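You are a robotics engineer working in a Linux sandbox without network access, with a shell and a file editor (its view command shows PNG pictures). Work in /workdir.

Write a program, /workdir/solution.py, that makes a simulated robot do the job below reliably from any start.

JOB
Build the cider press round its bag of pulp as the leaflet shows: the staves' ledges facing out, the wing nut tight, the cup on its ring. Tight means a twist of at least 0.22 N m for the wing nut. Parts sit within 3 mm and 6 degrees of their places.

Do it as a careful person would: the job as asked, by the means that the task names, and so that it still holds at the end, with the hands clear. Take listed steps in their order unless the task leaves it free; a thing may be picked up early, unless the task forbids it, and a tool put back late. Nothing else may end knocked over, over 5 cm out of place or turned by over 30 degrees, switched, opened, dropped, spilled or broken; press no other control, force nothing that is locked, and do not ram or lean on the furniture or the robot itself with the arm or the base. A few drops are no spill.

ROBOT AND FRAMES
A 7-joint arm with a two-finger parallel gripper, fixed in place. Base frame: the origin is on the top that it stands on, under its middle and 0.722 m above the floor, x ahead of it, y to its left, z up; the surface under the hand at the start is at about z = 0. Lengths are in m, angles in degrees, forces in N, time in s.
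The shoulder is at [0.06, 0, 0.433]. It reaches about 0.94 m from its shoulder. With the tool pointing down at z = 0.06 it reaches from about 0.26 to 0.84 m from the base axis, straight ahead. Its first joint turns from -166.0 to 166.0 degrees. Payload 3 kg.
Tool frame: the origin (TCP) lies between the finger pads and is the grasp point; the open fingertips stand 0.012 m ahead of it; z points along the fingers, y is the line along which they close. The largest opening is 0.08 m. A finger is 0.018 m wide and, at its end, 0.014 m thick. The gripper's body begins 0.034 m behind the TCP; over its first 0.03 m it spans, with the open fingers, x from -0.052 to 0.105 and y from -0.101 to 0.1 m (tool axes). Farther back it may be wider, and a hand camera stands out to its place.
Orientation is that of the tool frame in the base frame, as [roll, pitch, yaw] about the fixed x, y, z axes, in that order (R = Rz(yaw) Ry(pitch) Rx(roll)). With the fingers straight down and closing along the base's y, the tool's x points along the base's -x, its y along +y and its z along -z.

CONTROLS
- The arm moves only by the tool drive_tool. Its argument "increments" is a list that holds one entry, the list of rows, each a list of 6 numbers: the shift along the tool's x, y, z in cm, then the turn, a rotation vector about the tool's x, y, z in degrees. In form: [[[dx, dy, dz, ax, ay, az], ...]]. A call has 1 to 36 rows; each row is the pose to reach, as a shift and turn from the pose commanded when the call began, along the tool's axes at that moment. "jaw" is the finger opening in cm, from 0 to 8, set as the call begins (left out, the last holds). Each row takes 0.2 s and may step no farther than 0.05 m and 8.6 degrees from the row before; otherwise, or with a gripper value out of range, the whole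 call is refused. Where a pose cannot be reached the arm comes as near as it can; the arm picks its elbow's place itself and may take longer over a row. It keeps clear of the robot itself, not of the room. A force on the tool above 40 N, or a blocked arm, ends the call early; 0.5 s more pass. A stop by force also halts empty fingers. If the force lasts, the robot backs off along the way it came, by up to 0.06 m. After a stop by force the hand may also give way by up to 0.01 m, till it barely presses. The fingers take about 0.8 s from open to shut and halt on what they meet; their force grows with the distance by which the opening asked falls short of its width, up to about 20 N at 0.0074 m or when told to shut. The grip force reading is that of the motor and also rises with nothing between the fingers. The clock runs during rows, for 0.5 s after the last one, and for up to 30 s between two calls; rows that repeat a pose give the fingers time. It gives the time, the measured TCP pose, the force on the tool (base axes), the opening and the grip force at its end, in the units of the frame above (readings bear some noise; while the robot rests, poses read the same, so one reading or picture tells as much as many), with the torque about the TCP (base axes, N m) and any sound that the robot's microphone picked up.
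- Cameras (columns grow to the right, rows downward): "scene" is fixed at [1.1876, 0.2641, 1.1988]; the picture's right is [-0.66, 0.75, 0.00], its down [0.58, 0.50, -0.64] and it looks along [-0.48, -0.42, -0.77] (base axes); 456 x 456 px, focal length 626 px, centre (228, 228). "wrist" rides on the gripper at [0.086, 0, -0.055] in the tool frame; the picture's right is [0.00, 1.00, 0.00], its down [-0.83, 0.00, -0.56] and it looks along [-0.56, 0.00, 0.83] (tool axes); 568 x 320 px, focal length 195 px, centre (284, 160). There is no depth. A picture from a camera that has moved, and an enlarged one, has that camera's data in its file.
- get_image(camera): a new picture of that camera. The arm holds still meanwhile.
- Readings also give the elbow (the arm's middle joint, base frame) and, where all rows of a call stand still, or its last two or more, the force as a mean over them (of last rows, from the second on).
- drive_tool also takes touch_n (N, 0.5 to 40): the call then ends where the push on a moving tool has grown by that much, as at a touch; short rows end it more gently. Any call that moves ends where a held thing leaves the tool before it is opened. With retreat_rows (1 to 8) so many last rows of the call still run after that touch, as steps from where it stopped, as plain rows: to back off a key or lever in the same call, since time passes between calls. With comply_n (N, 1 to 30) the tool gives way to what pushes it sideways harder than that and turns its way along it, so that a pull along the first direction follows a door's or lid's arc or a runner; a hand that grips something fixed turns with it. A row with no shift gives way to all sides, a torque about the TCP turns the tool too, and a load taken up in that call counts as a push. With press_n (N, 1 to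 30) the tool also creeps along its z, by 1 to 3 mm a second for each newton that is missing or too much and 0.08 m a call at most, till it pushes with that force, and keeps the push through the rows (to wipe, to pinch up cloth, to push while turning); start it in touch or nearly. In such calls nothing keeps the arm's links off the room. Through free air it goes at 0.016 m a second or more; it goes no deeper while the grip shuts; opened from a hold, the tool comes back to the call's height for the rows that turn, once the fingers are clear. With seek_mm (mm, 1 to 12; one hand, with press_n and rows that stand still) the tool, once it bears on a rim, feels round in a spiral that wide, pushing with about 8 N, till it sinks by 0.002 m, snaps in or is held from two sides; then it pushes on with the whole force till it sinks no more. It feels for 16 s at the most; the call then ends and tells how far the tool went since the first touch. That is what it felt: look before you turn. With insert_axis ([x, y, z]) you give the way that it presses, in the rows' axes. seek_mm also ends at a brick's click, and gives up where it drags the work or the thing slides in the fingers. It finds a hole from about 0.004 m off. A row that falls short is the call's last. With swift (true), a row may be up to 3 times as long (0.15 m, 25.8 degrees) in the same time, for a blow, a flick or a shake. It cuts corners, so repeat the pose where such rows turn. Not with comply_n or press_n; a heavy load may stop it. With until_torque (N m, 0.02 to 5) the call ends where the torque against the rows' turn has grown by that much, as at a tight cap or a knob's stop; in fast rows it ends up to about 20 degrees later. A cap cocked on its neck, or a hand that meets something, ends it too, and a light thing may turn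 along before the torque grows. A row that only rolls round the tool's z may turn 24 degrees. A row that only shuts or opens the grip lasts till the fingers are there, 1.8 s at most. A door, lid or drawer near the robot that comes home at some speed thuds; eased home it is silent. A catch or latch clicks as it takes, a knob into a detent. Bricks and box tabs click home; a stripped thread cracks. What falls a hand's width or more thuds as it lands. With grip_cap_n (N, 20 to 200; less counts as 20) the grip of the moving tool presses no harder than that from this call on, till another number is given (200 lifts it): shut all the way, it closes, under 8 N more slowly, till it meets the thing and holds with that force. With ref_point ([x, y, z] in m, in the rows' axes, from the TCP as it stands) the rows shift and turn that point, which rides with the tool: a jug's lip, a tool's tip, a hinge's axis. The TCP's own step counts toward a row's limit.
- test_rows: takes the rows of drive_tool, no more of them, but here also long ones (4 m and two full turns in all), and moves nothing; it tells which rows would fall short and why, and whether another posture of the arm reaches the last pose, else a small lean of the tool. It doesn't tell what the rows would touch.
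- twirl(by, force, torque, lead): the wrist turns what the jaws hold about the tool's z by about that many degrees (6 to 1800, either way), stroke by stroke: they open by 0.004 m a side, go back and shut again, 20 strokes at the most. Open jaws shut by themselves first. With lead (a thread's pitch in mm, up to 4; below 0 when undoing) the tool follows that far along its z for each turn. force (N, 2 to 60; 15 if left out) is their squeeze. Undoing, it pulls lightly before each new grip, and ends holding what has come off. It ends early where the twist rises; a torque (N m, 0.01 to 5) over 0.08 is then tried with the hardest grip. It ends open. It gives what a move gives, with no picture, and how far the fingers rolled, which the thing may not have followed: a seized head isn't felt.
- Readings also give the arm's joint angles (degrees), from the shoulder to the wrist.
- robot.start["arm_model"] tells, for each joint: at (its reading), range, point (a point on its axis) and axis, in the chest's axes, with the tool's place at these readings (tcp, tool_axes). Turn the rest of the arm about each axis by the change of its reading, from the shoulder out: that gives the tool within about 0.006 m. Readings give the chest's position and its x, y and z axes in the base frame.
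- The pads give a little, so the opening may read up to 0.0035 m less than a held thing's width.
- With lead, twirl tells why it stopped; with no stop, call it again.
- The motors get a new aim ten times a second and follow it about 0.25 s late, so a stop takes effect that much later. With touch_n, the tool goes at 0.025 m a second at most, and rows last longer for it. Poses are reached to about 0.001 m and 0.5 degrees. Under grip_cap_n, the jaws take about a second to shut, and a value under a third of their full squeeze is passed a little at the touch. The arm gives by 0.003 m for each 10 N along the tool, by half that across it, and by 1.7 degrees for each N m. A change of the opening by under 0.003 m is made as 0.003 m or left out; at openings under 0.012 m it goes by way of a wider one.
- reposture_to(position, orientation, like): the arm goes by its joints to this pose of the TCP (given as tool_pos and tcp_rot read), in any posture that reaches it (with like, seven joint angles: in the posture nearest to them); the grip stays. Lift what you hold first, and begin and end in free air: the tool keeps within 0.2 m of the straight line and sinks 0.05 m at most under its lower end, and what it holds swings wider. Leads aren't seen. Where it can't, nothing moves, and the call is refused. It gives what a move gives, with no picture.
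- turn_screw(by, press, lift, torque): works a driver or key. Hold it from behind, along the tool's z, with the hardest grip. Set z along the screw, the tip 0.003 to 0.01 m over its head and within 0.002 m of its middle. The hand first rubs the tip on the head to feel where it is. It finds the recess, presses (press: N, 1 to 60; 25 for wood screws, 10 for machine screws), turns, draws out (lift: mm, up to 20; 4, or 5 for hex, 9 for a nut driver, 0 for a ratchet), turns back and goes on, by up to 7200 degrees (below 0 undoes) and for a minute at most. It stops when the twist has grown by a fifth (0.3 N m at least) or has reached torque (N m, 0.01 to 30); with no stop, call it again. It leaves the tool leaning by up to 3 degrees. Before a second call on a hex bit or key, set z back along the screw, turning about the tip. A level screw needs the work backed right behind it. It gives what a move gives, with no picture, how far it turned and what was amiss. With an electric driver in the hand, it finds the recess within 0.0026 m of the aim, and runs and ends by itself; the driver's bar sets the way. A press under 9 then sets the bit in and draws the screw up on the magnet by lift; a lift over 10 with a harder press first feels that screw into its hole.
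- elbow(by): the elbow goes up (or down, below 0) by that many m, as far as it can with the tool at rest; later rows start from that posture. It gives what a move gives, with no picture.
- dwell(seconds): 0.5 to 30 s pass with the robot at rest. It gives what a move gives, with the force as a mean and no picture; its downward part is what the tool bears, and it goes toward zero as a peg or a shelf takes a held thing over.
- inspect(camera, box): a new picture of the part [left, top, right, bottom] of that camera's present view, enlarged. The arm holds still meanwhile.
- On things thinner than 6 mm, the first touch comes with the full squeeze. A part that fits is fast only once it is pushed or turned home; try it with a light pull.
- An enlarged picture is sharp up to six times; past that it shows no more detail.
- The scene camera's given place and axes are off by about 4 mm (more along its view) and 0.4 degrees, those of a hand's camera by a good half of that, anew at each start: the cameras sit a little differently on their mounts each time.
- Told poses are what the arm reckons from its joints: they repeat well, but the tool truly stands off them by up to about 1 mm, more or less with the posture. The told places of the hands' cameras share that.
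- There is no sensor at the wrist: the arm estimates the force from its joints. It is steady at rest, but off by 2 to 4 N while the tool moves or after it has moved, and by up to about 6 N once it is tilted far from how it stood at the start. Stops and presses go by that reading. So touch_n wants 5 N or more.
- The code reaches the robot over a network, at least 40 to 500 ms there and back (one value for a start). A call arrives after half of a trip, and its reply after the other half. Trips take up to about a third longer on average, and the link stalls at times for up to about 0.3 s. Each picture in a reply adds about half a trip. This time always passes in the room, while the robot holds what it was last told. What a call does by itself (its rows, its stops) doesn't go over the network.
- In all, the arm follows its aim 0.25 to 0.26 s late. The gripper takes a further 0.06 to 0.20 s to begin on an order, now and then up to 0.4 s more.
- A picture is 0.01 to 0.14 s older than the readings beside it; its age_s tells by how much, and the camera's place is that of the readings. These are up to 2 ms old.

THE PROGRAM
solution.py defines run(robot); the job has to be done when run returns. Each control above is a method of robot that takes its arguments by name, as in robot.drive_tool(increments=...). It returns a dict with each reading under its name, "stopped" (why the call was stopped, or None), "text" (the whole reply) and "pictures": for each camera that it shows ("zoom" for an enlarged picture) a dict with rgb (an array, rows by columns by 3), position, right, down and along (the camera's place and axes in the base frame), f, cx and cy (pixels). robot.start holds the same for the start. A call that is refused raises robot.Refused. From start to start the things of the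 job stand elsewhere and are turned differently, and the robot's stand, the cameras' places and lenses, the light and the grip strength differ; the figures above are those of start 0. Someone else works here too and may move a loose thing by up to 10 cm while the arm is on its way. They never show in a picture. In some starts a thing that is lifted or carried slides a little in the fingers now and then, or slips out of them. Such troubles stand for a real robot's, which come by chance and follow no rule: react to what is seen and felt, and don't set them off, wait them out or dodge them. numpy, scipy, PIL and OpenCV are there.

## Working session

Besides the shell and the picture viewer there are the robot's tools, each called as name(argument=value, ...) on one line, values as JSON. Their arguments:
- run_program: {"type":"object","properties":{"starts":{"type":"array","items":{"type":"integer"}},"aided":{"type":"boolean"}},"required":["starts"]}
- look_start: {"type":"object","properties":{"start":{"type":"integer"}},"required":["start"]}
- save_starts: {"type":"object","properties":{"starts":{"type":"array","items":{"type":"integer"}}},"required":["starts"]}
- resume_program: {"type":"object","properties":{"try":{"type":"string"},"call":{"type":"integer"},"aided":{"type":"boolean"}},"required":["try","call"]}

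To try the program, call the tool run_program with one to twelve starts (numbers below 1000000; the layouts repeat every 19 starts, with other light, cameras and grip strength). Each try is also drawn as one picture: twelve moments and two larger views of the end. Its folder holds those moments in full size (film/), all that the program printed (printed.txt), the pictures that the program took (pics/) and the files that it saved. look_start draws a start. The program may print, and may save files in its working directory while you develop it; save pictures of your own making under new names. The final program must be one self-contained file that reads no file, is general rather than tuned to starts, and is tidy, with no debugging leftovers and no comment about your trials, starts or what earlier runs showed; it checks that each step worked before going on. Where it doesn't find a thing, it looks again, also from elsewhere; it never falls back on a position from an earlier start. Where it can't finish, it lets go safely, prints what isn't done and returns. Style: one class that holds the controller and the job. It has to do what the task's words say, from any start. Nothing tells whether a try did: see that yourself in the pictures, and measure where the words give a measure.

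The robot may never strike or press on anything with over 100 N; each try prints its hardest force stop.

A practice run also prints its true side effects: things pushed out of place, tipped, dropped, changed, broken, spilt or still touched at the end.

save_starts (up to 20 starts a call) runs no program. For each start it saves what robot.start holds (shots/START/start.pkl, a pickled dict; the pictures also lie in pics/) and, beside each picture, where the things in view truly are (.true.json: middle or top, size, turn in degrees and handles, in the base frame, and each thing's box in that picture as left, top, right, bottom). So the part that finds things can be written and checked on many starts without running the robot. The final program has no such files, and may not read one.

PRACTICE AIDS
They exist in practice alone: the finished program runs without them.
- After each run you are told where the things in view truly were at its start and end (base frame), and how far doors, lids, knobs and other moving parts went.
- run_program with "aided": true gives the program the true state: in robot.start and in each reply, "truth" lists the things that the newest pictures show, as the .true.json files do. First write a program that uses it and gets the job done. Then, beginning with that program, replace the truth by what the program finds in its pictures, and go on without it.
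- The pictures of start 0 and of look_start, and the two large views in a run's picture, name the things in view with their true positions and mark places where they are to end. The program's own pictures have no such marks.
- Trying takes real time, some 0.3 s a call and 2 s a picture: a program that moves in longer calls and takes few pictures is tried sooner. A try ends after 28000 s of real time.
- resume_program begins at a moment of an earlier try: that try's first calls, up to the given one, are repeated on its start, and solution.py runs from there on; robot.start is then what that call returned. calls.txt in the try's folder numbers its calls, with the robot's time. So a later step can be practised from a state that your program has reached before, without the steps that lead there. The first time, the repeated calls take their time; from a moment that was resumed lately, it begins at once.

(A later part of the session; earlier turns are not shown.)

View /tmp/a.png

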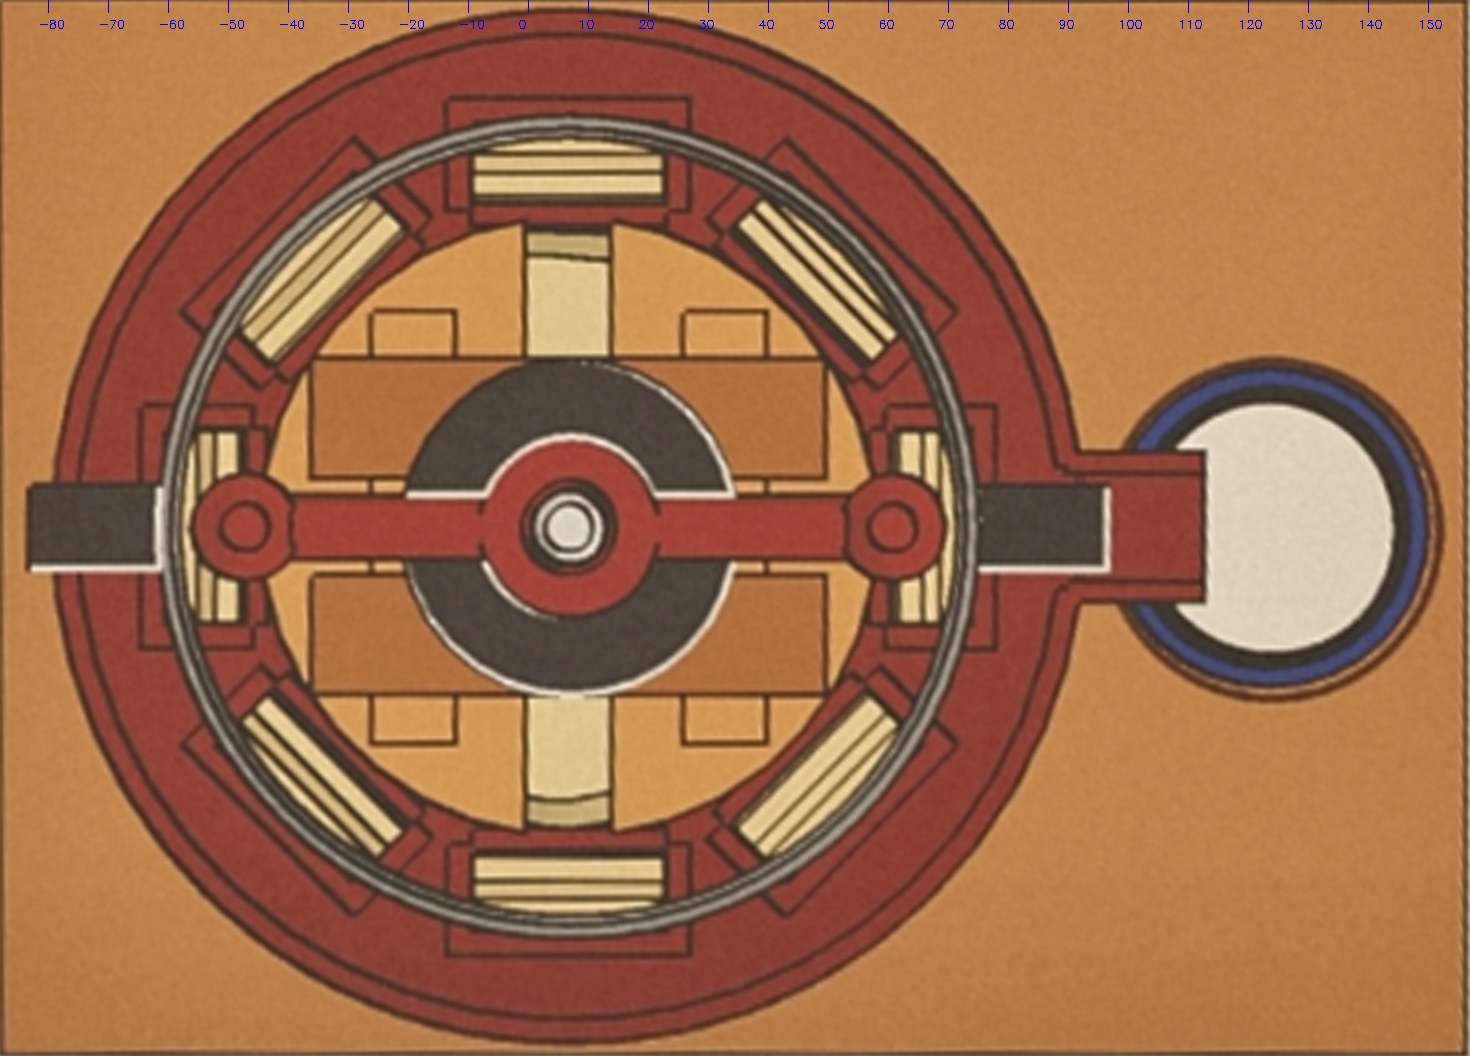

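```bash
cd /workdir
python3 - <<'E'
import sys; sys.path.insert(0,'/workdir/dev')
from base import *
ims=[]
for i in range(19):
    s=pickle.load(open(f'shots/{i}/start.pkl','rb'))
    c=Cam(s['pictures']['wrist']); R=rpy2R(s['tcp_rot']); p=np.array(s['tool_pos'])
    print(i,(R.T@(c.c-p)*1000).round(1), Rot.from_matrix((R.T@c.R.T).T@CAMR).as_rotvec(degrees=True).round(2))
    if i<12: ims.append(cv2.resize(c.rgb[230:320,130:230],None,fx=3,fy=3,interpolation=cv2.INTER_CUBIC))
cv2.imwrite('/tmp/a.png',np.vstack([np.hstack(ims[k:k+4]) for k in (0,4,8)])[...,::-1])
E
```

```text
0 [ 85.   -0.5 -53.7] [ 0.   -0.03 -0.08]
1 [ 85.7   0.5 -53.7] [ 0.03 -0.16  0.01]
2 [ 86.4   0.2 -53.7] [-0.05  0.01 -0.01]
3 [ 85.9  -0.6 -53.6] [-0.05  0.02  0.12]
4 [ 86.    0.5 -53.8] [0.1  0.04 0.03]
5 [ 85.7  -0.5 -53.5] [ 0.12 -0.05  0.03]
6 [ 86.1   0.  -53.7] [0.01 0.04 0.11]
7 [ 85.   -0.4 -53.8] [ 0.04 -0.01  0.02]
8 [ 85.3  -0.  -53.6] [-0.   -0.01  0.06]
9 [ 86.    0.7 -53.5] [-0.02  0.06 -0.04]
10 [ 85.2  -0.3 -53.7] [ 0.09  0.05 -0.08]
11 [ 86.3   0.3 -53.8] [ 0.02  0.   -0.13]
12 [ 85.4   0.7 -53.5] [ 0.1  -0.08 -0.02]
13 [ 85.3   0.5 -53.7] [ 0.03 -0.05  0.01]
14 [ 85.3   0.3 -53.9] [-0.03 -0.02  0.06]
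15 [ 85.   -0.  -54.1] [-0.02  0.05  0.03]
16 [ 86.2  -0.3 -53.6] [-0.04  0.01  0.01]
17 [ 85.1   0.  -53.4] [ 0.01 -0.02  0.04]
18 [ 85.5  -1.1 -53.4] [-0.03  0.01  0.07]
```

View /tmp/a.png

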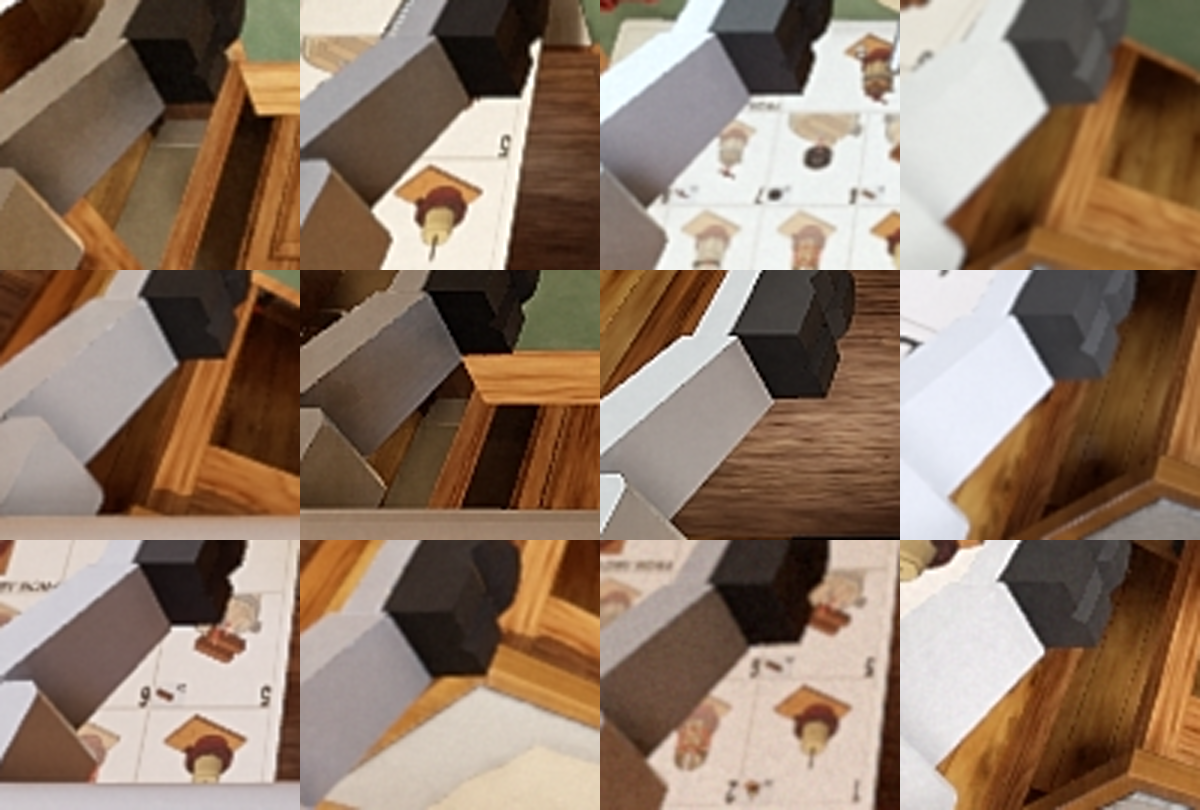

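```bash
cd /workdir && python3 tools/mont.py /tmp/a.png 4 0.9 shots/{12,13,14,15,16,17,18,1}/pics/000_scene.png && cat > solution.py <<'E'
import sys,os
sys.path.insert(0,'/workdir/dev')
from base import *
LOG=[]
def zat(a,P,size,name):
    c=a.cam
    uv=c.proj(P); d=(np.array(P)-c.c)@c.R[2]; h=max(size*c.f/d/2,160/6); w=h*568/320
    z=a.zoom([uv[0]-w,uv[1]-h,uv[0]+w,uv[1]+h]); pickle.dump(z,open(name+'.pkl','wb')); cv2.imwrite(name+'.png',z.rgb[...,::-1])
def go(a,p,R):
    up=np.array([a.p[0],a.p[1],max(a.p[2],0.33)]); 
    over=np.array([p[0],p[1],max(p[2],0.33)])
    t=a.r.test_rows(increments=[a.rows([(up,a.R),(over,R),(p,R)])])['text']
    if 'every row is in reach' not in t: print('NO',t[:300]); return False
    a.move(up); a.move(over,R); a.move(p,R)
    LOG.append({k:v for k,v in a.last.items()})
    return True
def look(a,P,az,el,dist,size,name):
    P=np.array(P); d=np.array([np.cos(np.radians(az))*np.cos(np.radians(el)),np.sin(np.radians(az))*np.cos(np.radians(el)),np.sin(np.radians(el))])
    p,R=a.campose(P+d*dist,P,np.cross(d,[0,0,1]) if el<89 else [np.sin(np.radians(az)),-np.cos(np.radians(az)),0])
    if go(a,p,R):
        a.cam=a.pic(); pickle.dump((a.cam,a.last),open(name+'_full.pk','wb')); zat(a,P,size,name)
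def run(robot):
    a=Arm(robot)
    S=[0.537,0.109,0.09]
    for k,(az,el,d) in enumerate([(180,89.9,0.36),(180,56,0.3),(225,50,0.28),(135,50,0.28),(90,56,0.3),(270,56,0.3),(225,28,0.28)]): look(a,S,az,el,d,0.2,'stand%d'%k)
    for nm,P,sz in [('plate',[0.333,-0.022,0.023],0.08),('cup',[0.479,-0.109,0.027],0.07),('disc',[0.342,-0.173,0.015],0.06),('edge',[0.435,0.331,0.016],0.09),('flat',[0.378,0.271,0.007],0.09)]:
        for k,(az,el,d) in enumerate([(180,89.9,0.3),(200,50,0.25),(120,50,0.25),(260,50,0.25)]): look(a,P,az,el,d,sz,nm+str(k))
    pickle.dump(LOG,open('log.pk','wb'))
E
```

```text
(no output)
```

View /tmp/a.png

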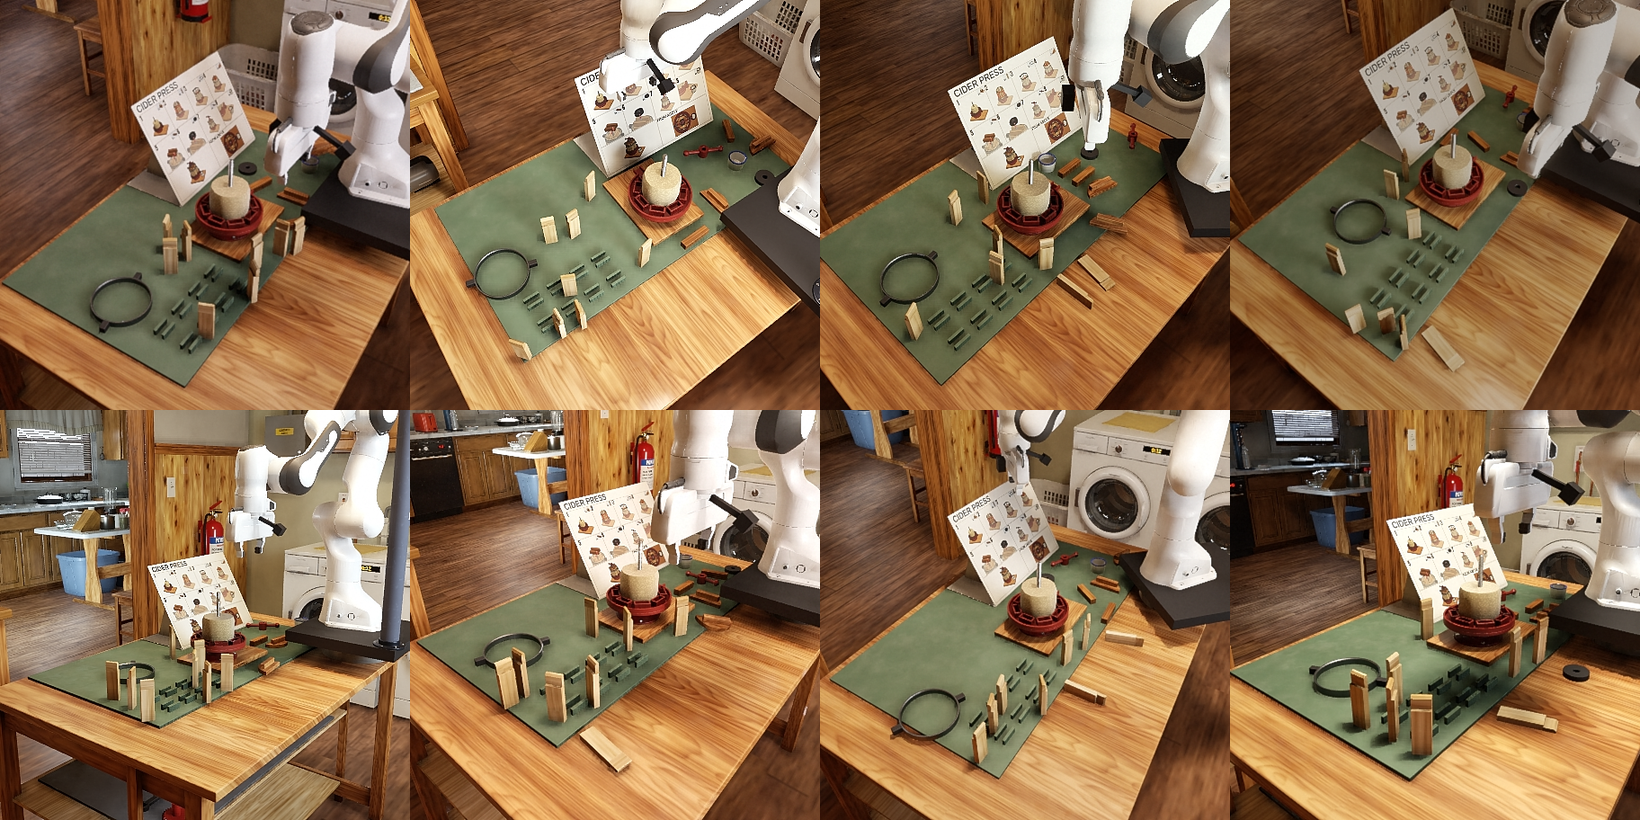

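```bash
cd /workdir && python3 - <<'E'
import sys; sys.path.insert(0,'/workdir/dev')
from base import *
c=loadcam('shots/14/pics/000_scene.png'); P=c.hit(np.array([347,150.]),0.022); print(P)
s=open('solution.py').read()
s=s.replace("for nm,P,sz in [","for nm,P,sz in [('nut',%s,0.11),"%P.round(3).tolist())
s=s.replace("    pickle.dump(LOG","""    for k,(az,el,d) in enumerate([(200,56,0.3),(170,45,0.25),(230,45,0.25)]): look(a,[0.828,0.286,0.017],az,el,d,0.16,'hoop%d'%k)
    sc=Cam(robot.start['pictures']['scene'])
    vd=np.degrees(np.arctan2(*(sc.c-np.array([0.45,0.35,0]))[[1,0]]))
    for k,(yaw,jaw) in enumerate([(vd-180,8),(vd-90,8),(vd-90,3.2)]):
        p=np.array([0.45,0.35,0.45]); dv=unit(p+[0,0,0.05]-sc.c); 
        zz=unit(np.array([0,0,-1])-dv*(-dv[2])); xx=dv if k==0 else np.cross(dv,zz)
        if k==2: xx=-xx
        R=np.array([xx,np.cross(zz,xx),zz]).T
        p=sc.c+dv*0.62+zz*0.07
        if go(a,p,R):
            a.move(p,R,hold=4,jaw=jaw)
            uv=sc.proj(p-zz*0.07); h=0.13*sc.f/0.62
            z=a.zoom([uv[0]-h,uv[1]-h,uv[0]+h,uv[1]+h],'scene'); pickle.dump((z,a.last),open('hand%d.pk'%k,'wb')); cv2.imwrite('hand%d.png'%k,z.rgb[...,::-1])
            uv=sc.proj(p-zz*0.03); h=0.06*sc.f/0.62
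            z=a.zoom([uv[0]-h,uv[1]-h,uv[0]+h,uv[1]+h],'scene'); pickle.dump((z,a.last),open('handz%d.pk'%k,'wb')); cv2.imwrite('handz%d.png'%k,z.rgb[...,::-1])
    pickle.dump(LOG""")
open('solution.py','w').write(s)
E
```

```text
[ 0.21706372 -0.24001061  0.022     ]
```

run_program(starts=[14], aided=true)

```text
start 14: the program ran to its end; ended at 229 s after 205 calls; force stops 0; side effects: none; picture: runs/006_start14/film.png
truly, at the start (base frame, m): press stand middle [0.517, 0.089, 0.12], turned -134.0 degrees; stave middle [0.619, 0.295, 0.062], turned 150.0 degrees; stave middle [0.502, 0.256, 0.062], turned -168.0 degrees; stave middle [0.435, 0.331, 0.016], turned -85.0 degrees; stave middle [0.731, 0.102, 0.062], turned -117.0 degrees; stave middle [0.618, 0.222, 0.062], turned 116.0 degrees; stave middle [0.791, 0.428, 0.062], turned 69.0 degrees; stave middle [0.662, 0.025, 0.062], turned -51.0 degrees; stave middle [0.378, 0.271, 0.007], turned 36.0 degrees; hoop middle [0.828, 0.286, 0.017], turned 54.0 degrees; half plate middle [0.322, 0.117, 0.023], turned -111.0 degrees; half plate middle [0.333, -0.022, 0.023], turned -58.0 degrees; packing block middle [0.373, -0.061, 0.019], turned -134.0 degrees; packing block middle [0.411, -0.098, 0.019], turned -134.0 degrees; iron disc middle [0.342, -0.173, 0.015], turned -15.0 degrees; enamel cup middle [0.479, -0.109, 0.027], turned -111.0 degrees
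truly, at the end (base frame, m): press stand middle [0.517, 0.089, 0.12], turned -134.0 degrees; stave middle [0.619, 0.295, 0.062], turned 150.0 degrees; stave middle [0.502, 0.256, 0.062], turned -168.0 degrees; stave middle [0.435, 0.331, 0.016], turned -85.0 degrees; stave middle [0.731, 0.102, 0.062], turned -117.0 degrees; stave middle [0.618, 0.222, 0.062], turned 116.0 degrees; stave middle [0.791, 0.428, 0.062], turned 69.0 degrees; stave middle [0.662, 0.025, 0.062], turned -51.0 degrees; stave middle [0.378, 0.271, 0.007], turned 36.0 degrees; hoop middle [0.828, 0.286, 0.017], turned 54.0 degrees; half plate middle [0.322, 0.117, 0.023], turned -111.0 degrees; half plate middle [0.333, -0.022, 0.023], turned -58.0 degrees; packing block middle [0.373, -0.061, 0.019], turned -134.0 degrees; packing block middle [0.411, -0.098, 0.019], turned -134.0 degrees; enamel cup middle [0.479, -0.109, 0.027], turned -111.0 degrees; wing nut middle [0.195, -0.243, 0.022], turned 78.0 degrees
short [ 0.0003 -0.0005  0.1078] time: 50.3|tool_pos: [0.1519, -0.2643, 0.2753]|tcp_rot: [-180.0, 5.9, -160.1]|ft_force: [-0.8, 0.9, 1.7]|ft_torque: [0.03, -0.06, 0.16]|width: 0.0799|grip_force: 0.1|joint angles: [-22.0, -61.2, -69.6, 171.5, -60.3, 60.8, -53.2]|elbow: [-0.213, 0.0269, 0.611]|out of reach, approached as far as the a
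NO would fall short: row 2, 3 (row 2: the arm would meet the robot's body; short by 0.081 m and 72.0 degrees; another posture of the arm reaches the last pose)
NO would fall short: row 2, 3 (row 2: the arm would meet the robot's body; short by 0.021 m and 8.0 degrees; another posture of the arm reaches the last pose)
NO would fall short: row 3 (row 3: joint 4, 7 at its end (1 is at the shoulder); short by 0.162 m and 0.0 degrees; another posture of the arm reaches the last pose)
NO would fall short: row 3 (row 3: joint 2, 4 at its end (1 is at the shoulder); short by 0.11 m and 0.0 degrees; another posture of the arm reaches the last pose)
short [-0.0015  0.0028 -0.0014] time: 190.6|tool_pos: [0.7495, 0.2608, 0.3286]|tcp_rot: [-179.9, -0.7, -159.9]|ft_force: [-0.4, 0.7, -0.3]|ft_torque: [0.05, -0.31, 0.15]|width: 0.0799|grip_force: 0.1|joint angles: [11.0, 41.2, 13.8, 73.8, -9.9, 66.8, 5.5]|elbow: [0.3201, 0.0711, 0.6181]|joints allow a turn about the tool's z of: [
short [-0.0021 -0.0021 -0.0005] time: 225.6|tool_pos: [0.4739, 0.4615, 0.4976]|tcp_rot: [143.6, 0.3, 166.9]|ft_force: [-0.5, 1.0, 0.3]|ft_torque: [0.1, -0.25, 0.07]|width: 0.0799|grip_force: 0.1|joint angles: [-12.7, -4.9, 57.7, 121.7, 40.2, 34.8, 30.8]|elbow: [0.092, 0.0639, 0.7521]|joints allow a turn about the tool's z of: [100
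```

```bash
cd /workdir; ls runs/006_start14 | tr '\n' ' '
```

```text
calls.txt cup0.pkl cup0.png cup0_full.pk cup1.pkl cup1.png cup1_full.pk cup2.pkl cup2.png cup2_full.pk cup3.pkl cup3.png cup3_full.pk disc0.pkl disc0.png disc0_full.pk disc1.pkl disc1.png disc1_full.pk disc3.pkl disc3.png disc3_full.pk edge0.pkl edge0.png edge0_full.pk edge1.pkl edge1.png edge1_full.pk edge2.pkl edge2.png edge2_full.pk edge3.pkl edge3.png edge3_full.pk film film.png flat0.pkl flat0.png flat0_full.pk flat1.pkl flat1.png flat1_full.pk flat2.pkl flat2.png flat2_full.pk flat3.pkl flat3.png flat3_full.pk hand0.pk hand0.png hand1.pk hand1.png hand2.pk hand2.png handz0.pk handz0.png handz1.pk handz1.png handz2.pk handz2.png hoop0.pkl hoop0.png hoop0_full.pk hoop1.pkl hoop1.png hoop1_full.pk hoop2.pkl hoop2.png hoop2_full.pk log.pk nut0.pkl nut0.png nut0_full.pk nut1.pkl nut1.png nut1_full.pk nut3.pkl nut3.png nut3_full.pk pics plate0.pkl plate0.png plate0_full.pk plate3.pkl plate3.png plate3_full.pk printed.txt solution.py stand0.pkl stand0.png stand0_full.pk stand1.pkl stand1.png stand1_full.pk stand2.pkl stand2.png stand2_full.pk stand3.pkl stand3.png stand3_full.pk stand4.pkl stand4.png stand4_full.pk stand5.pkl stand5.png stand5_full.pk stand6.pkl stand6.png stand6_full.pk 
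```

```bash
cd /workdir && d=runs/006_start14; python3 tools/mont.py /tmp/a.png 3 1 $d/{nut0,nut1,nut3,plate0,plate3,cup1,edge0,edge1,flat1,disc1,hoop1,stand6}.png; python3 tools/mont.py /tmp/b.png 3 1.2 $d/hand?.png $d/handz?.png
```

```text
(no output)
```

View /tmp/a.png

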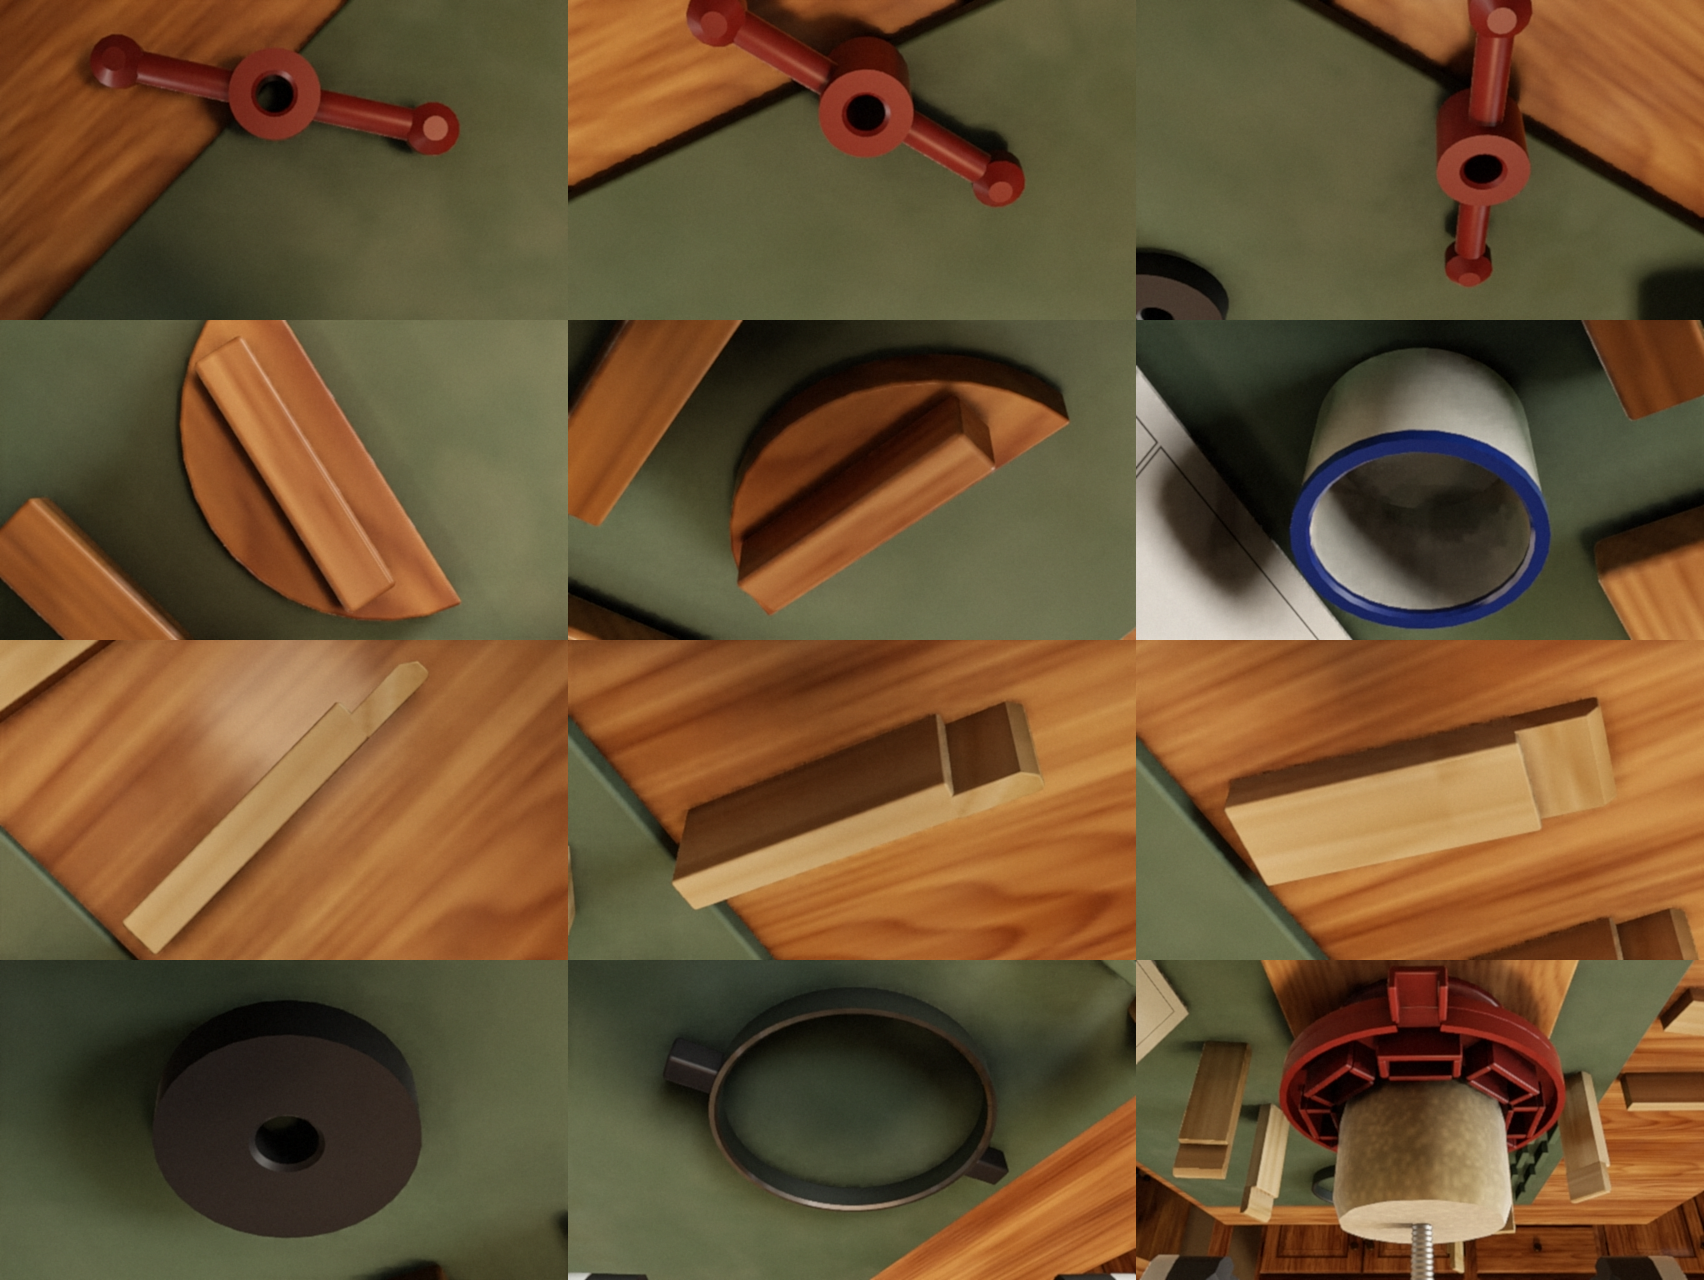

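View /tmp/b.png

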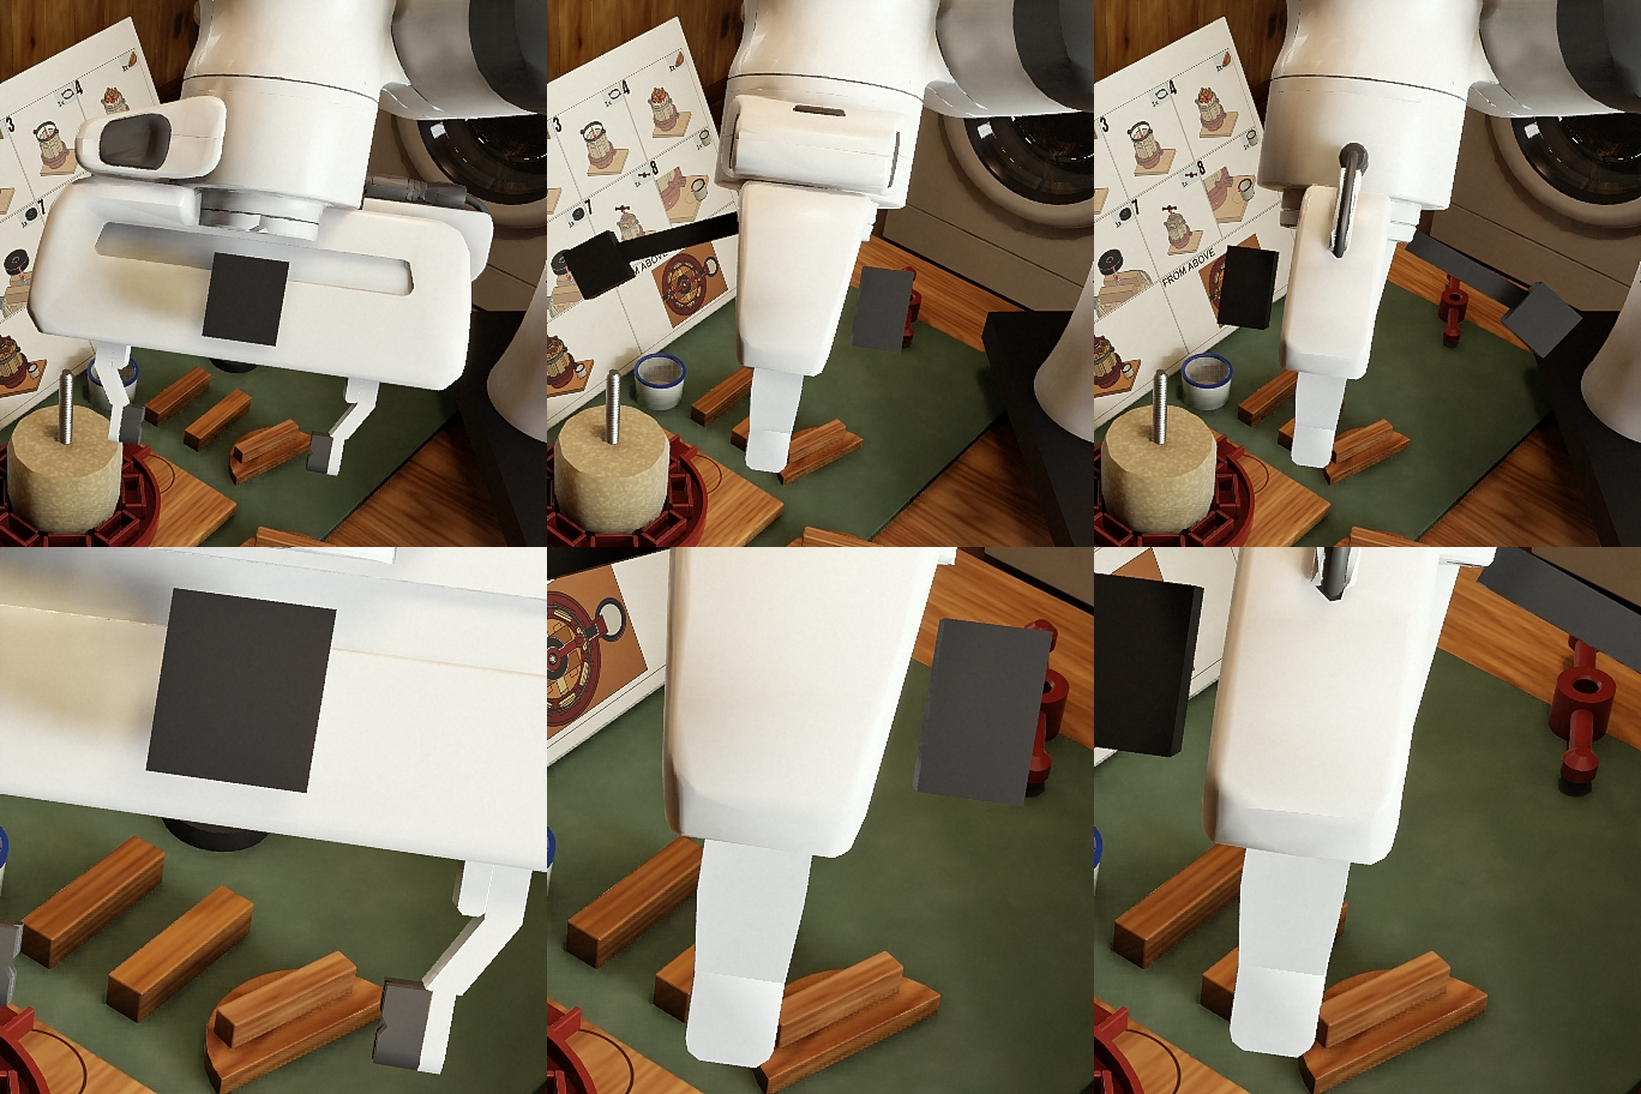

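```bash
cd /workdir && cat > dev/cal_test.py <<'E'
import sys,glob; sys.path.insert(0,'/workdir/dev')
from base import *
from scipy.optimize import least_squares
d='runs/006_start14/'
fs=sorted(glob.glob(d+'*_full.pk'))
V=[pickle.load(open(f,'rb')) for f in fs]
for f,(c,s) in zip(fs,V):
    R=rpy2R(s['tcp_rot']); p=np.array(s['tool_pos'])
    print(f[len(d):-8],(R.T@(c.c-p)*1000).round(1), Rot.from_matrix((R.T@c.R.T).T@CAMR).as_rotvec(degrees=True).round(2),s['joint angles'])
ims=[]
for k,(u,v) in enumerate([((0,1,0),(0,0,1)),((1,0,0),(0,0,1))]):
    z,s=pickle.load(open(d+'hand%d.pk'%k,'rb')); R=rpy2R(s['tcp_rot']); p=np.array(s['tool_pos'])
    a,b=np.meshgrid(np.arange(-120,120,1/3.2),np.arange(-180,25,1/3.2))
    P=p+(a[...,None]*np.array(u)+b[...,None]*np.array(v))@R.T/1000
    uv=z.proj(P).astype(np.float32)-0.5
    o=cv2.remap(z.rgb,uv[...,0],uv[...,1],cv2.INTER_CUBIC)
    for x in range(-120,120,20): cv2.line(o,(int((x+120)*3.2),0),(int((x+120)*3.2),999),(0,0,255),1); cv2.putText(o,str(x),(int((x+120)*3.2),650),0,.4,(0,255,255))
    for x in range(-180,25,20): cv2.line(o,(0,int((x+180)*3.2)),(999,int((x+180)*3.2)),(0,0,255),1); cv2.putText(o,str(x),(0,int((x+180)*3.2)),0,.4,(0,255,255))
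    ims.append(o)
cv2.imwrite('/tmp/a.png',np.hstack(ims)[...,::-1])
E
python3 dev/cal_test.py | head -20
```

```text
cup0 [ 85.4   0.6 -54.3] [0.07 0.01 0.03] [-126.7, -58.6, 107.0, 113.7, 39.8, 87.9, -43.4]
cup1 [ 85.2  -0.  -53.6] [-0.06  0.11  0.03] [-116.4, -32.7, 109.4, 154.4, 78.9, 33.5, -97.5]
cup2 [ 86.3   0.3 -54.1] [ 0.06 -0.04  0.01] [-90.8, -64.5, 103.5, 151.7, 88.8, 55.8, 0.8]
cup3 [ 84.5  -0.5 -52.8] [-0.03 -0.05  0.  ] [-144.4, -26.9, 126.2, 142.5, 54.4, 34.0, -144.6]
disc0 [ 84.8   0.5 -54.1] [ 0.12  0.02 -0.01] [-120.0, -55.7, 100.9, 138.0, 38.8, 74.7, -56.2]
disc1 [ 85.3   0.3 -54. ] [0.04 0.03 0.  ] [-87.9, 5.1, 52.8, 172.5, 41.4, 1.4, -97.0]
disc3 [ 85.1  -0.1 -53.6] [-0.05  0.12 -0.03] [-82.5, 11.1, 35.6, 159.7, -8.2, 15.1, -119.2]
edge0 [ 85.1   0.3 -54.1] [-0.04  0.02 -0.01] [-91.2, -62.5, 108.7, 102.5, 62.6, 102.1, -4.1]
edge1 [ 85.5  -0.2 -53.9] [0.01 0.05 0.02] [-85.2, -22.6, 140.6, 148.0, 49.1, 14.4, -9.9]
edge2 [ 86.    0.5 -54.3] [-0.07 -0.04  0.04] [-69.1, -45.4, 123.3, 127.6, 53.7, 41.0, 75.9]
edge3 [ 85.5   0.1 -53.5] [-0.01 -0.02 -0.02] [1.0, 19.7, 28.6, 148.1, -23.7, 11.8, -29.3]
flat0 [ 84.7   0.6 -53.8] [ 0.11 -0.01 -0.07] [-15.4, 29.2, 47.1, 125.8, -3.5, 63.6, 35.5]
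flat1 [ 85.6   0.3 -53.6] [-0.02  0.04  0.04] [-101.9, -13.0, 159.2, 162.4, 44.6, 1.4, -6.5]
flat2 [ 85.9   0.6 -53.8] [ 0.    0.01 -0.03] [-67.3, -32.2, 127.9, 143.6, 48.4, 27.3, 78.5]
flat3 [ 85.3  -0.3 -53.9] [ 0.   -0.01 -0.  ] [17.1, 11.8, 18.0, 162.4, 17.0, 2.3, -62.6]
hoop0 [ 85.1   0.1 -53.6] [-0.04 -0.02 -0.02] [11.3, 49.3, 12.2, 77.9, -11.3, 53.7, 5.8]
hoop1 [ 85.4   0.7 -53.6] [-0.01  0.08 -0.02] [20.3, 52.7, 4.9, 82.2, -16.0, 36.7, 44.8]
hoop2 [ 85.9   0.3 -52.8] [-0.12 -0.03 -0.07] [2.2, 54.3, 17.9, 82.4, -13.0, 36.2, -28.7]
nut0 [ 85.6   0.8 -54.1] [ 0.12 -0.01 -0.01] [-39.3, -1.3, -1.1, 154.4, -25.8, 57.1, -20.5]
nut1 [ 85.2   0.5 -53.8] [-0.06  0.06  0.05] [-22.0, -61.2, -69.6, 171.5, -60.3, 60.8, -53.2]
```

View /tmp/a.png

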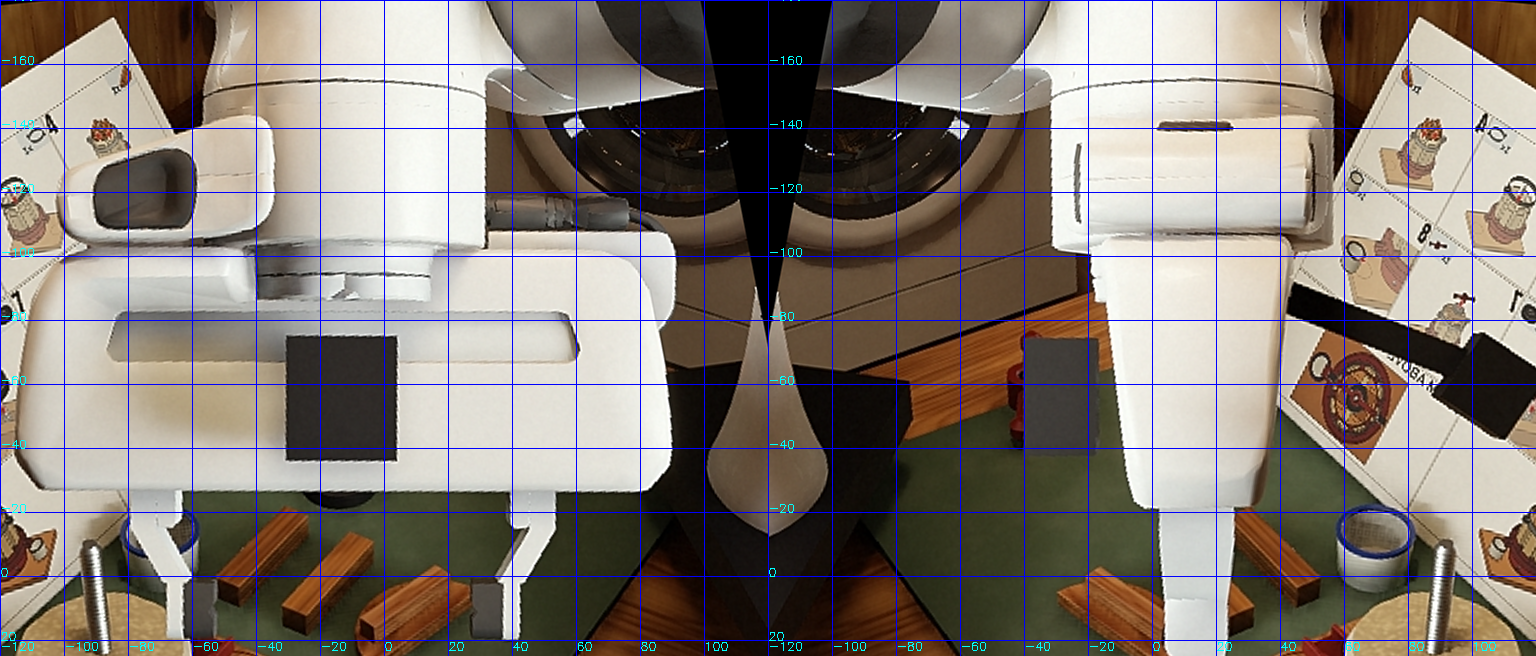

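```bash
cd /workdir
cat > dev/cal_test.py <<'E'
import sys,glob; sys.path.insert(0,'/workdir/dev')
from base import *
from scipy.optimize import least_squares
d='runs/006_start14/'
fs=sorted(glob.glob(d+'*_full.pk'))
V=[pickle.load(open(f,'rb')) for f in fs]
# match in orthophotos on the table plane
sift=cv2.SIFT_create(3000,contrastThreshold=0.01)
F=[]
for c,s in V:
    g=cv2.cvtColor(c.rgb,cv2.COLOR_RGB2GRAY)
    m=np.full(g.shape,255,np.uint8); m[215:]=0
    k,de=sift.detectAndCompute(cv2.resize(g,None,fx=2,fy=2,interpolation=cv2.INTER_CUBIC),cv2.resize(m,None,fx=2,fy=2))
    F.append(((np.array([p.pt for p in k])+0.5-0.25)/2,de))
bf=cv2.BFMatcher(); M=[]
def epi(ca,Ra,cb,Rb,da,db):
    a=da@Ra; b=db@Rb; t=cb-ca
    na=np.cross(t,a); nb=np.cross(t,b); e=np.sum(na*b,-1)
    return 194.6*e/np.sqrt(np.sum((na@Rb.T)[:,:2]**2,1)+np.sum((nb@Ra.T)[:,:2]**2,1))
nd=lambda uv: np.c_[(uv-[284,160])/194.6,np.ones(len(uv))]
for i in range(len(V)):
    for j in range(i):
        a,b=V[i][0],V[j][0]
        if np.linalg.norm(a.c-b.c)<0.04: continue
        m=[x for x,y in bf.knnMatch(F[i][1],F[j][1],2) if x.distance<0.7*y.distance]
        if len(m)<10: continue
        da=nd(F[i][0][[x.queryIdx for x in m]]); db=nd(F[j][0][[x.trainIdx for x in m]])
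        ok=abs(epi(a.c,a.R,b.c,b.R,da,db))<4
        if ok.sum()>15: M.append((i,j,da[ok],db[ok]))
print(len(M),sum(len(m[2]) for m in M))
pickle.dump(M,open('/tmp/M.pk','wb'))
for mode in ('cam','tool'):
    B=[(c.c,c.R) if mode=='cam' else (np.array(s['tool_pos'])+rpy2R(s['tcp_rot'])@CAMP,(rpy2R(s['tcp_rot'])@Rot.from_matrix(CAMR).as_matrix()).T) for c,s in V]
    for extra in (0,1,2):
        def res(x):
            P=[]
            for k,(c,R) in enumerate(B):
                y=x[:6]+(x[8+6*k:14+6*k] if extra==2 else 0)
                P.append((c+R.T@y[:3]/1000,rv(y[3:]).T@R))
            def und(d):
                if not extra: return d
                d=d.copy(); d[:,:2]*=(1+x[6]/100+x[7]/100*np.sum(d[:,:2]**2,1))[:,None]; return d
            r=[epi(*P[i],*P[j],und(a),und(b)) for i,j,a,b in M]
            if extra==2: r.append(x[8:]*np.tile([.4,.4,.4,3,3,3],len(B)))
            return np.concatenate(r)
        o=least_squares(res,np.zeros(8+(6*len(B) if extra==2 else 0)),loss='cauchy',f_scale=0.4,max_nfev=12)
        print(mode,extra,o.x[:8].round(2),np.median(abs(o.fun)))
        if extra==2: print(o.x[8:].reshape(-1,6).std(0).round(2))
E
time python3 dev/cal_test.py
```

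```text
77 2926
cam 0 [ 0.9   1.09  1.75  0.05 -0.11  0.23  0.    0.  ] 0.4662033829425206
cam 1 [ 0.75  0.86 -1.89  0.06 -0.09  0.24 -1.35  0.03] 0.42646722496639394
cam 2 [ 2.07 -0.7   0.71 -0.1  -0.25  0.12 -0.9  -0.11] 0.24451766220325083
[0.47 0.44 0.49 0.09 0.09 0.07]
tool 0 [ 1.29  1.1   2.2   0.05 -0.15  0.21  0.    0.  ] 0.5055092050607706
tool 1 [ 1.15  1.19 -0.76  0.08 -0.13  0.22 -1.1   0.03] 0.48262108739256093
tool 2 [ 2.13 -0.77  0.66 -0.11 -0.26  0.13 -1.09 -0.14] 0.24136991044319883
[0.44 1.13 0.63 0.21 0.1  0.09]
real	0m38.819s
user	0m52.358s
sys	0m0.720s
```

```bash
cd /workdir && cat > /tmp/t.py <<'E'
import sys,glob; sys.path.insert(0,'/workdir/dev')
from base import *
d='runs/006_start14/'
# zoom vs full consistency
for n in ['stand0','stand2','edge1','flat1','plate0','hoop1']:
    c,s=pickle.load(open(d+n+'_full.pk','rb')); z=pickle.load(open(d+n+'.pkl','rb'))
    k=z.f/c.f
    u,v=np.meshgrid(np.arange(568)+.5,np.arange(320)+.5)
    uv=(c.proj(z.c+z.ray(np.stack([u,v],-1)))-0.5).astype(np.float32)
    w=cv2.remap(c.rgb,uv[...,0],uv[...,1],cv2.INTER_CUBIC)
    A=np.eye(2,3,dtype=np.float32)
    g=lambda x,s:cv2.GaussianBlur(cv2.cvtColor(x,7).astype(np.float32),(0,0),s)
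    cc,A=cv2.findTransformECC(g(z.rgb,k),g(w,k*.6),A,cv2.MOTION_AFFINE)
    print(n,round(k,2),z.f,z.cx,z.cy,cc,(A[:,:2]-np.eye(2)).round(4).ravel(),((A@[284,160,1]-[284,160])/k).round(2),(z.c-c.c)*1000)
# straightness: long lines in full pictures
lsd=cv2.createLineSegmentDetector()
from scipy.ndimage import map_coordinates
out=[]
for f in sorted(glob.glob(d+'*_full.pk'))+glob.glob('runs/005*/pics/*wrist.png'):
    c=pickle.load(open(f,'rb'))[0] if f.endswith('pk') else loadcam(f)
    g=cv2.cvtColor(c.rgb,7)
    for x0,y0,x1,y1 in lsd.detect(g)[0][:,0]:
        L=np.hypot(x1-x0,y1-y0)
        if L<130: continue
        t=np.linspace(.03,.97,int(L)); P=np.array([x0,y0])+t[:,None]*[x1-x0,y1-y0]; n=np.array([y0-y1,x1-x0])/L
        o=np.arange(-2.5,2.6,.25); Q=P[:,None]+o[None,:,None]*n
        pr=np.abs(np.diff(map_coordinates(g.astype(float),[Q[...,1],Q[...,0]],order=3,mode='nearest'),axis=1))**2
        off=(pr*(o[1:]-.125)).sum(1)/pr.sum(1)
        a=np.polyfit((t-.5)*L/195,off/195,2); dist=(P.mean(0)-[284,160])@n/195
        out.append((dist,a[0],L))
out=np.array(out); m=abs(out[:,0])>0.3; print(len(out),'k1 est',np.median(out[m,1]/out[m,0]),np.percentile(out[m,1]/out[m,0],[25,75]))
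E
python3 /tmp/t.py
```

```text
stand0 2.94 571.2 282.5 158.5 0.9901498782785317 [-0.0017  0.0024  0.0004  0.0014] [0.   0.01] [0. 0. 0.]
stand2 2.28 443.9 285.1 160.0 0.9923340569476132 [ 0.0002 -0.0016 -0.001   0.0018] [0.04 0.06] [0.  0.1 0.1]
edge1 4.54 884.2 290.8 155.5 0.988932956951912 [ 0.0019 -0.0039 -0.0019 -0.0024] [ 0.03 -0.03] [-0.2  0.1  0.1]
flat1 4.54 884.2 286.3 155.5 0.9877608968633362 [0.0076 0.0053 0.0019 0.0077] [-0.13  0.02] [-0.1  0.   0. ]
plate0 5.98 1163.4 293.0 157.0 0.9835132968867331 [ 0.0001 -0.0028  0.0058 -0.0115] [-0.37  0.38] [0. 0. 0.]
hoop1 2.54 494.2 289.1 162.5 0.9949854147536199 [-0.0014 -0.0001 -0.0002 -0.0033] [0.11 0.14] [0. 0. 0.]
103 k1 est -0.00028324474204533223 [-0.00663225  0.00678021]
```

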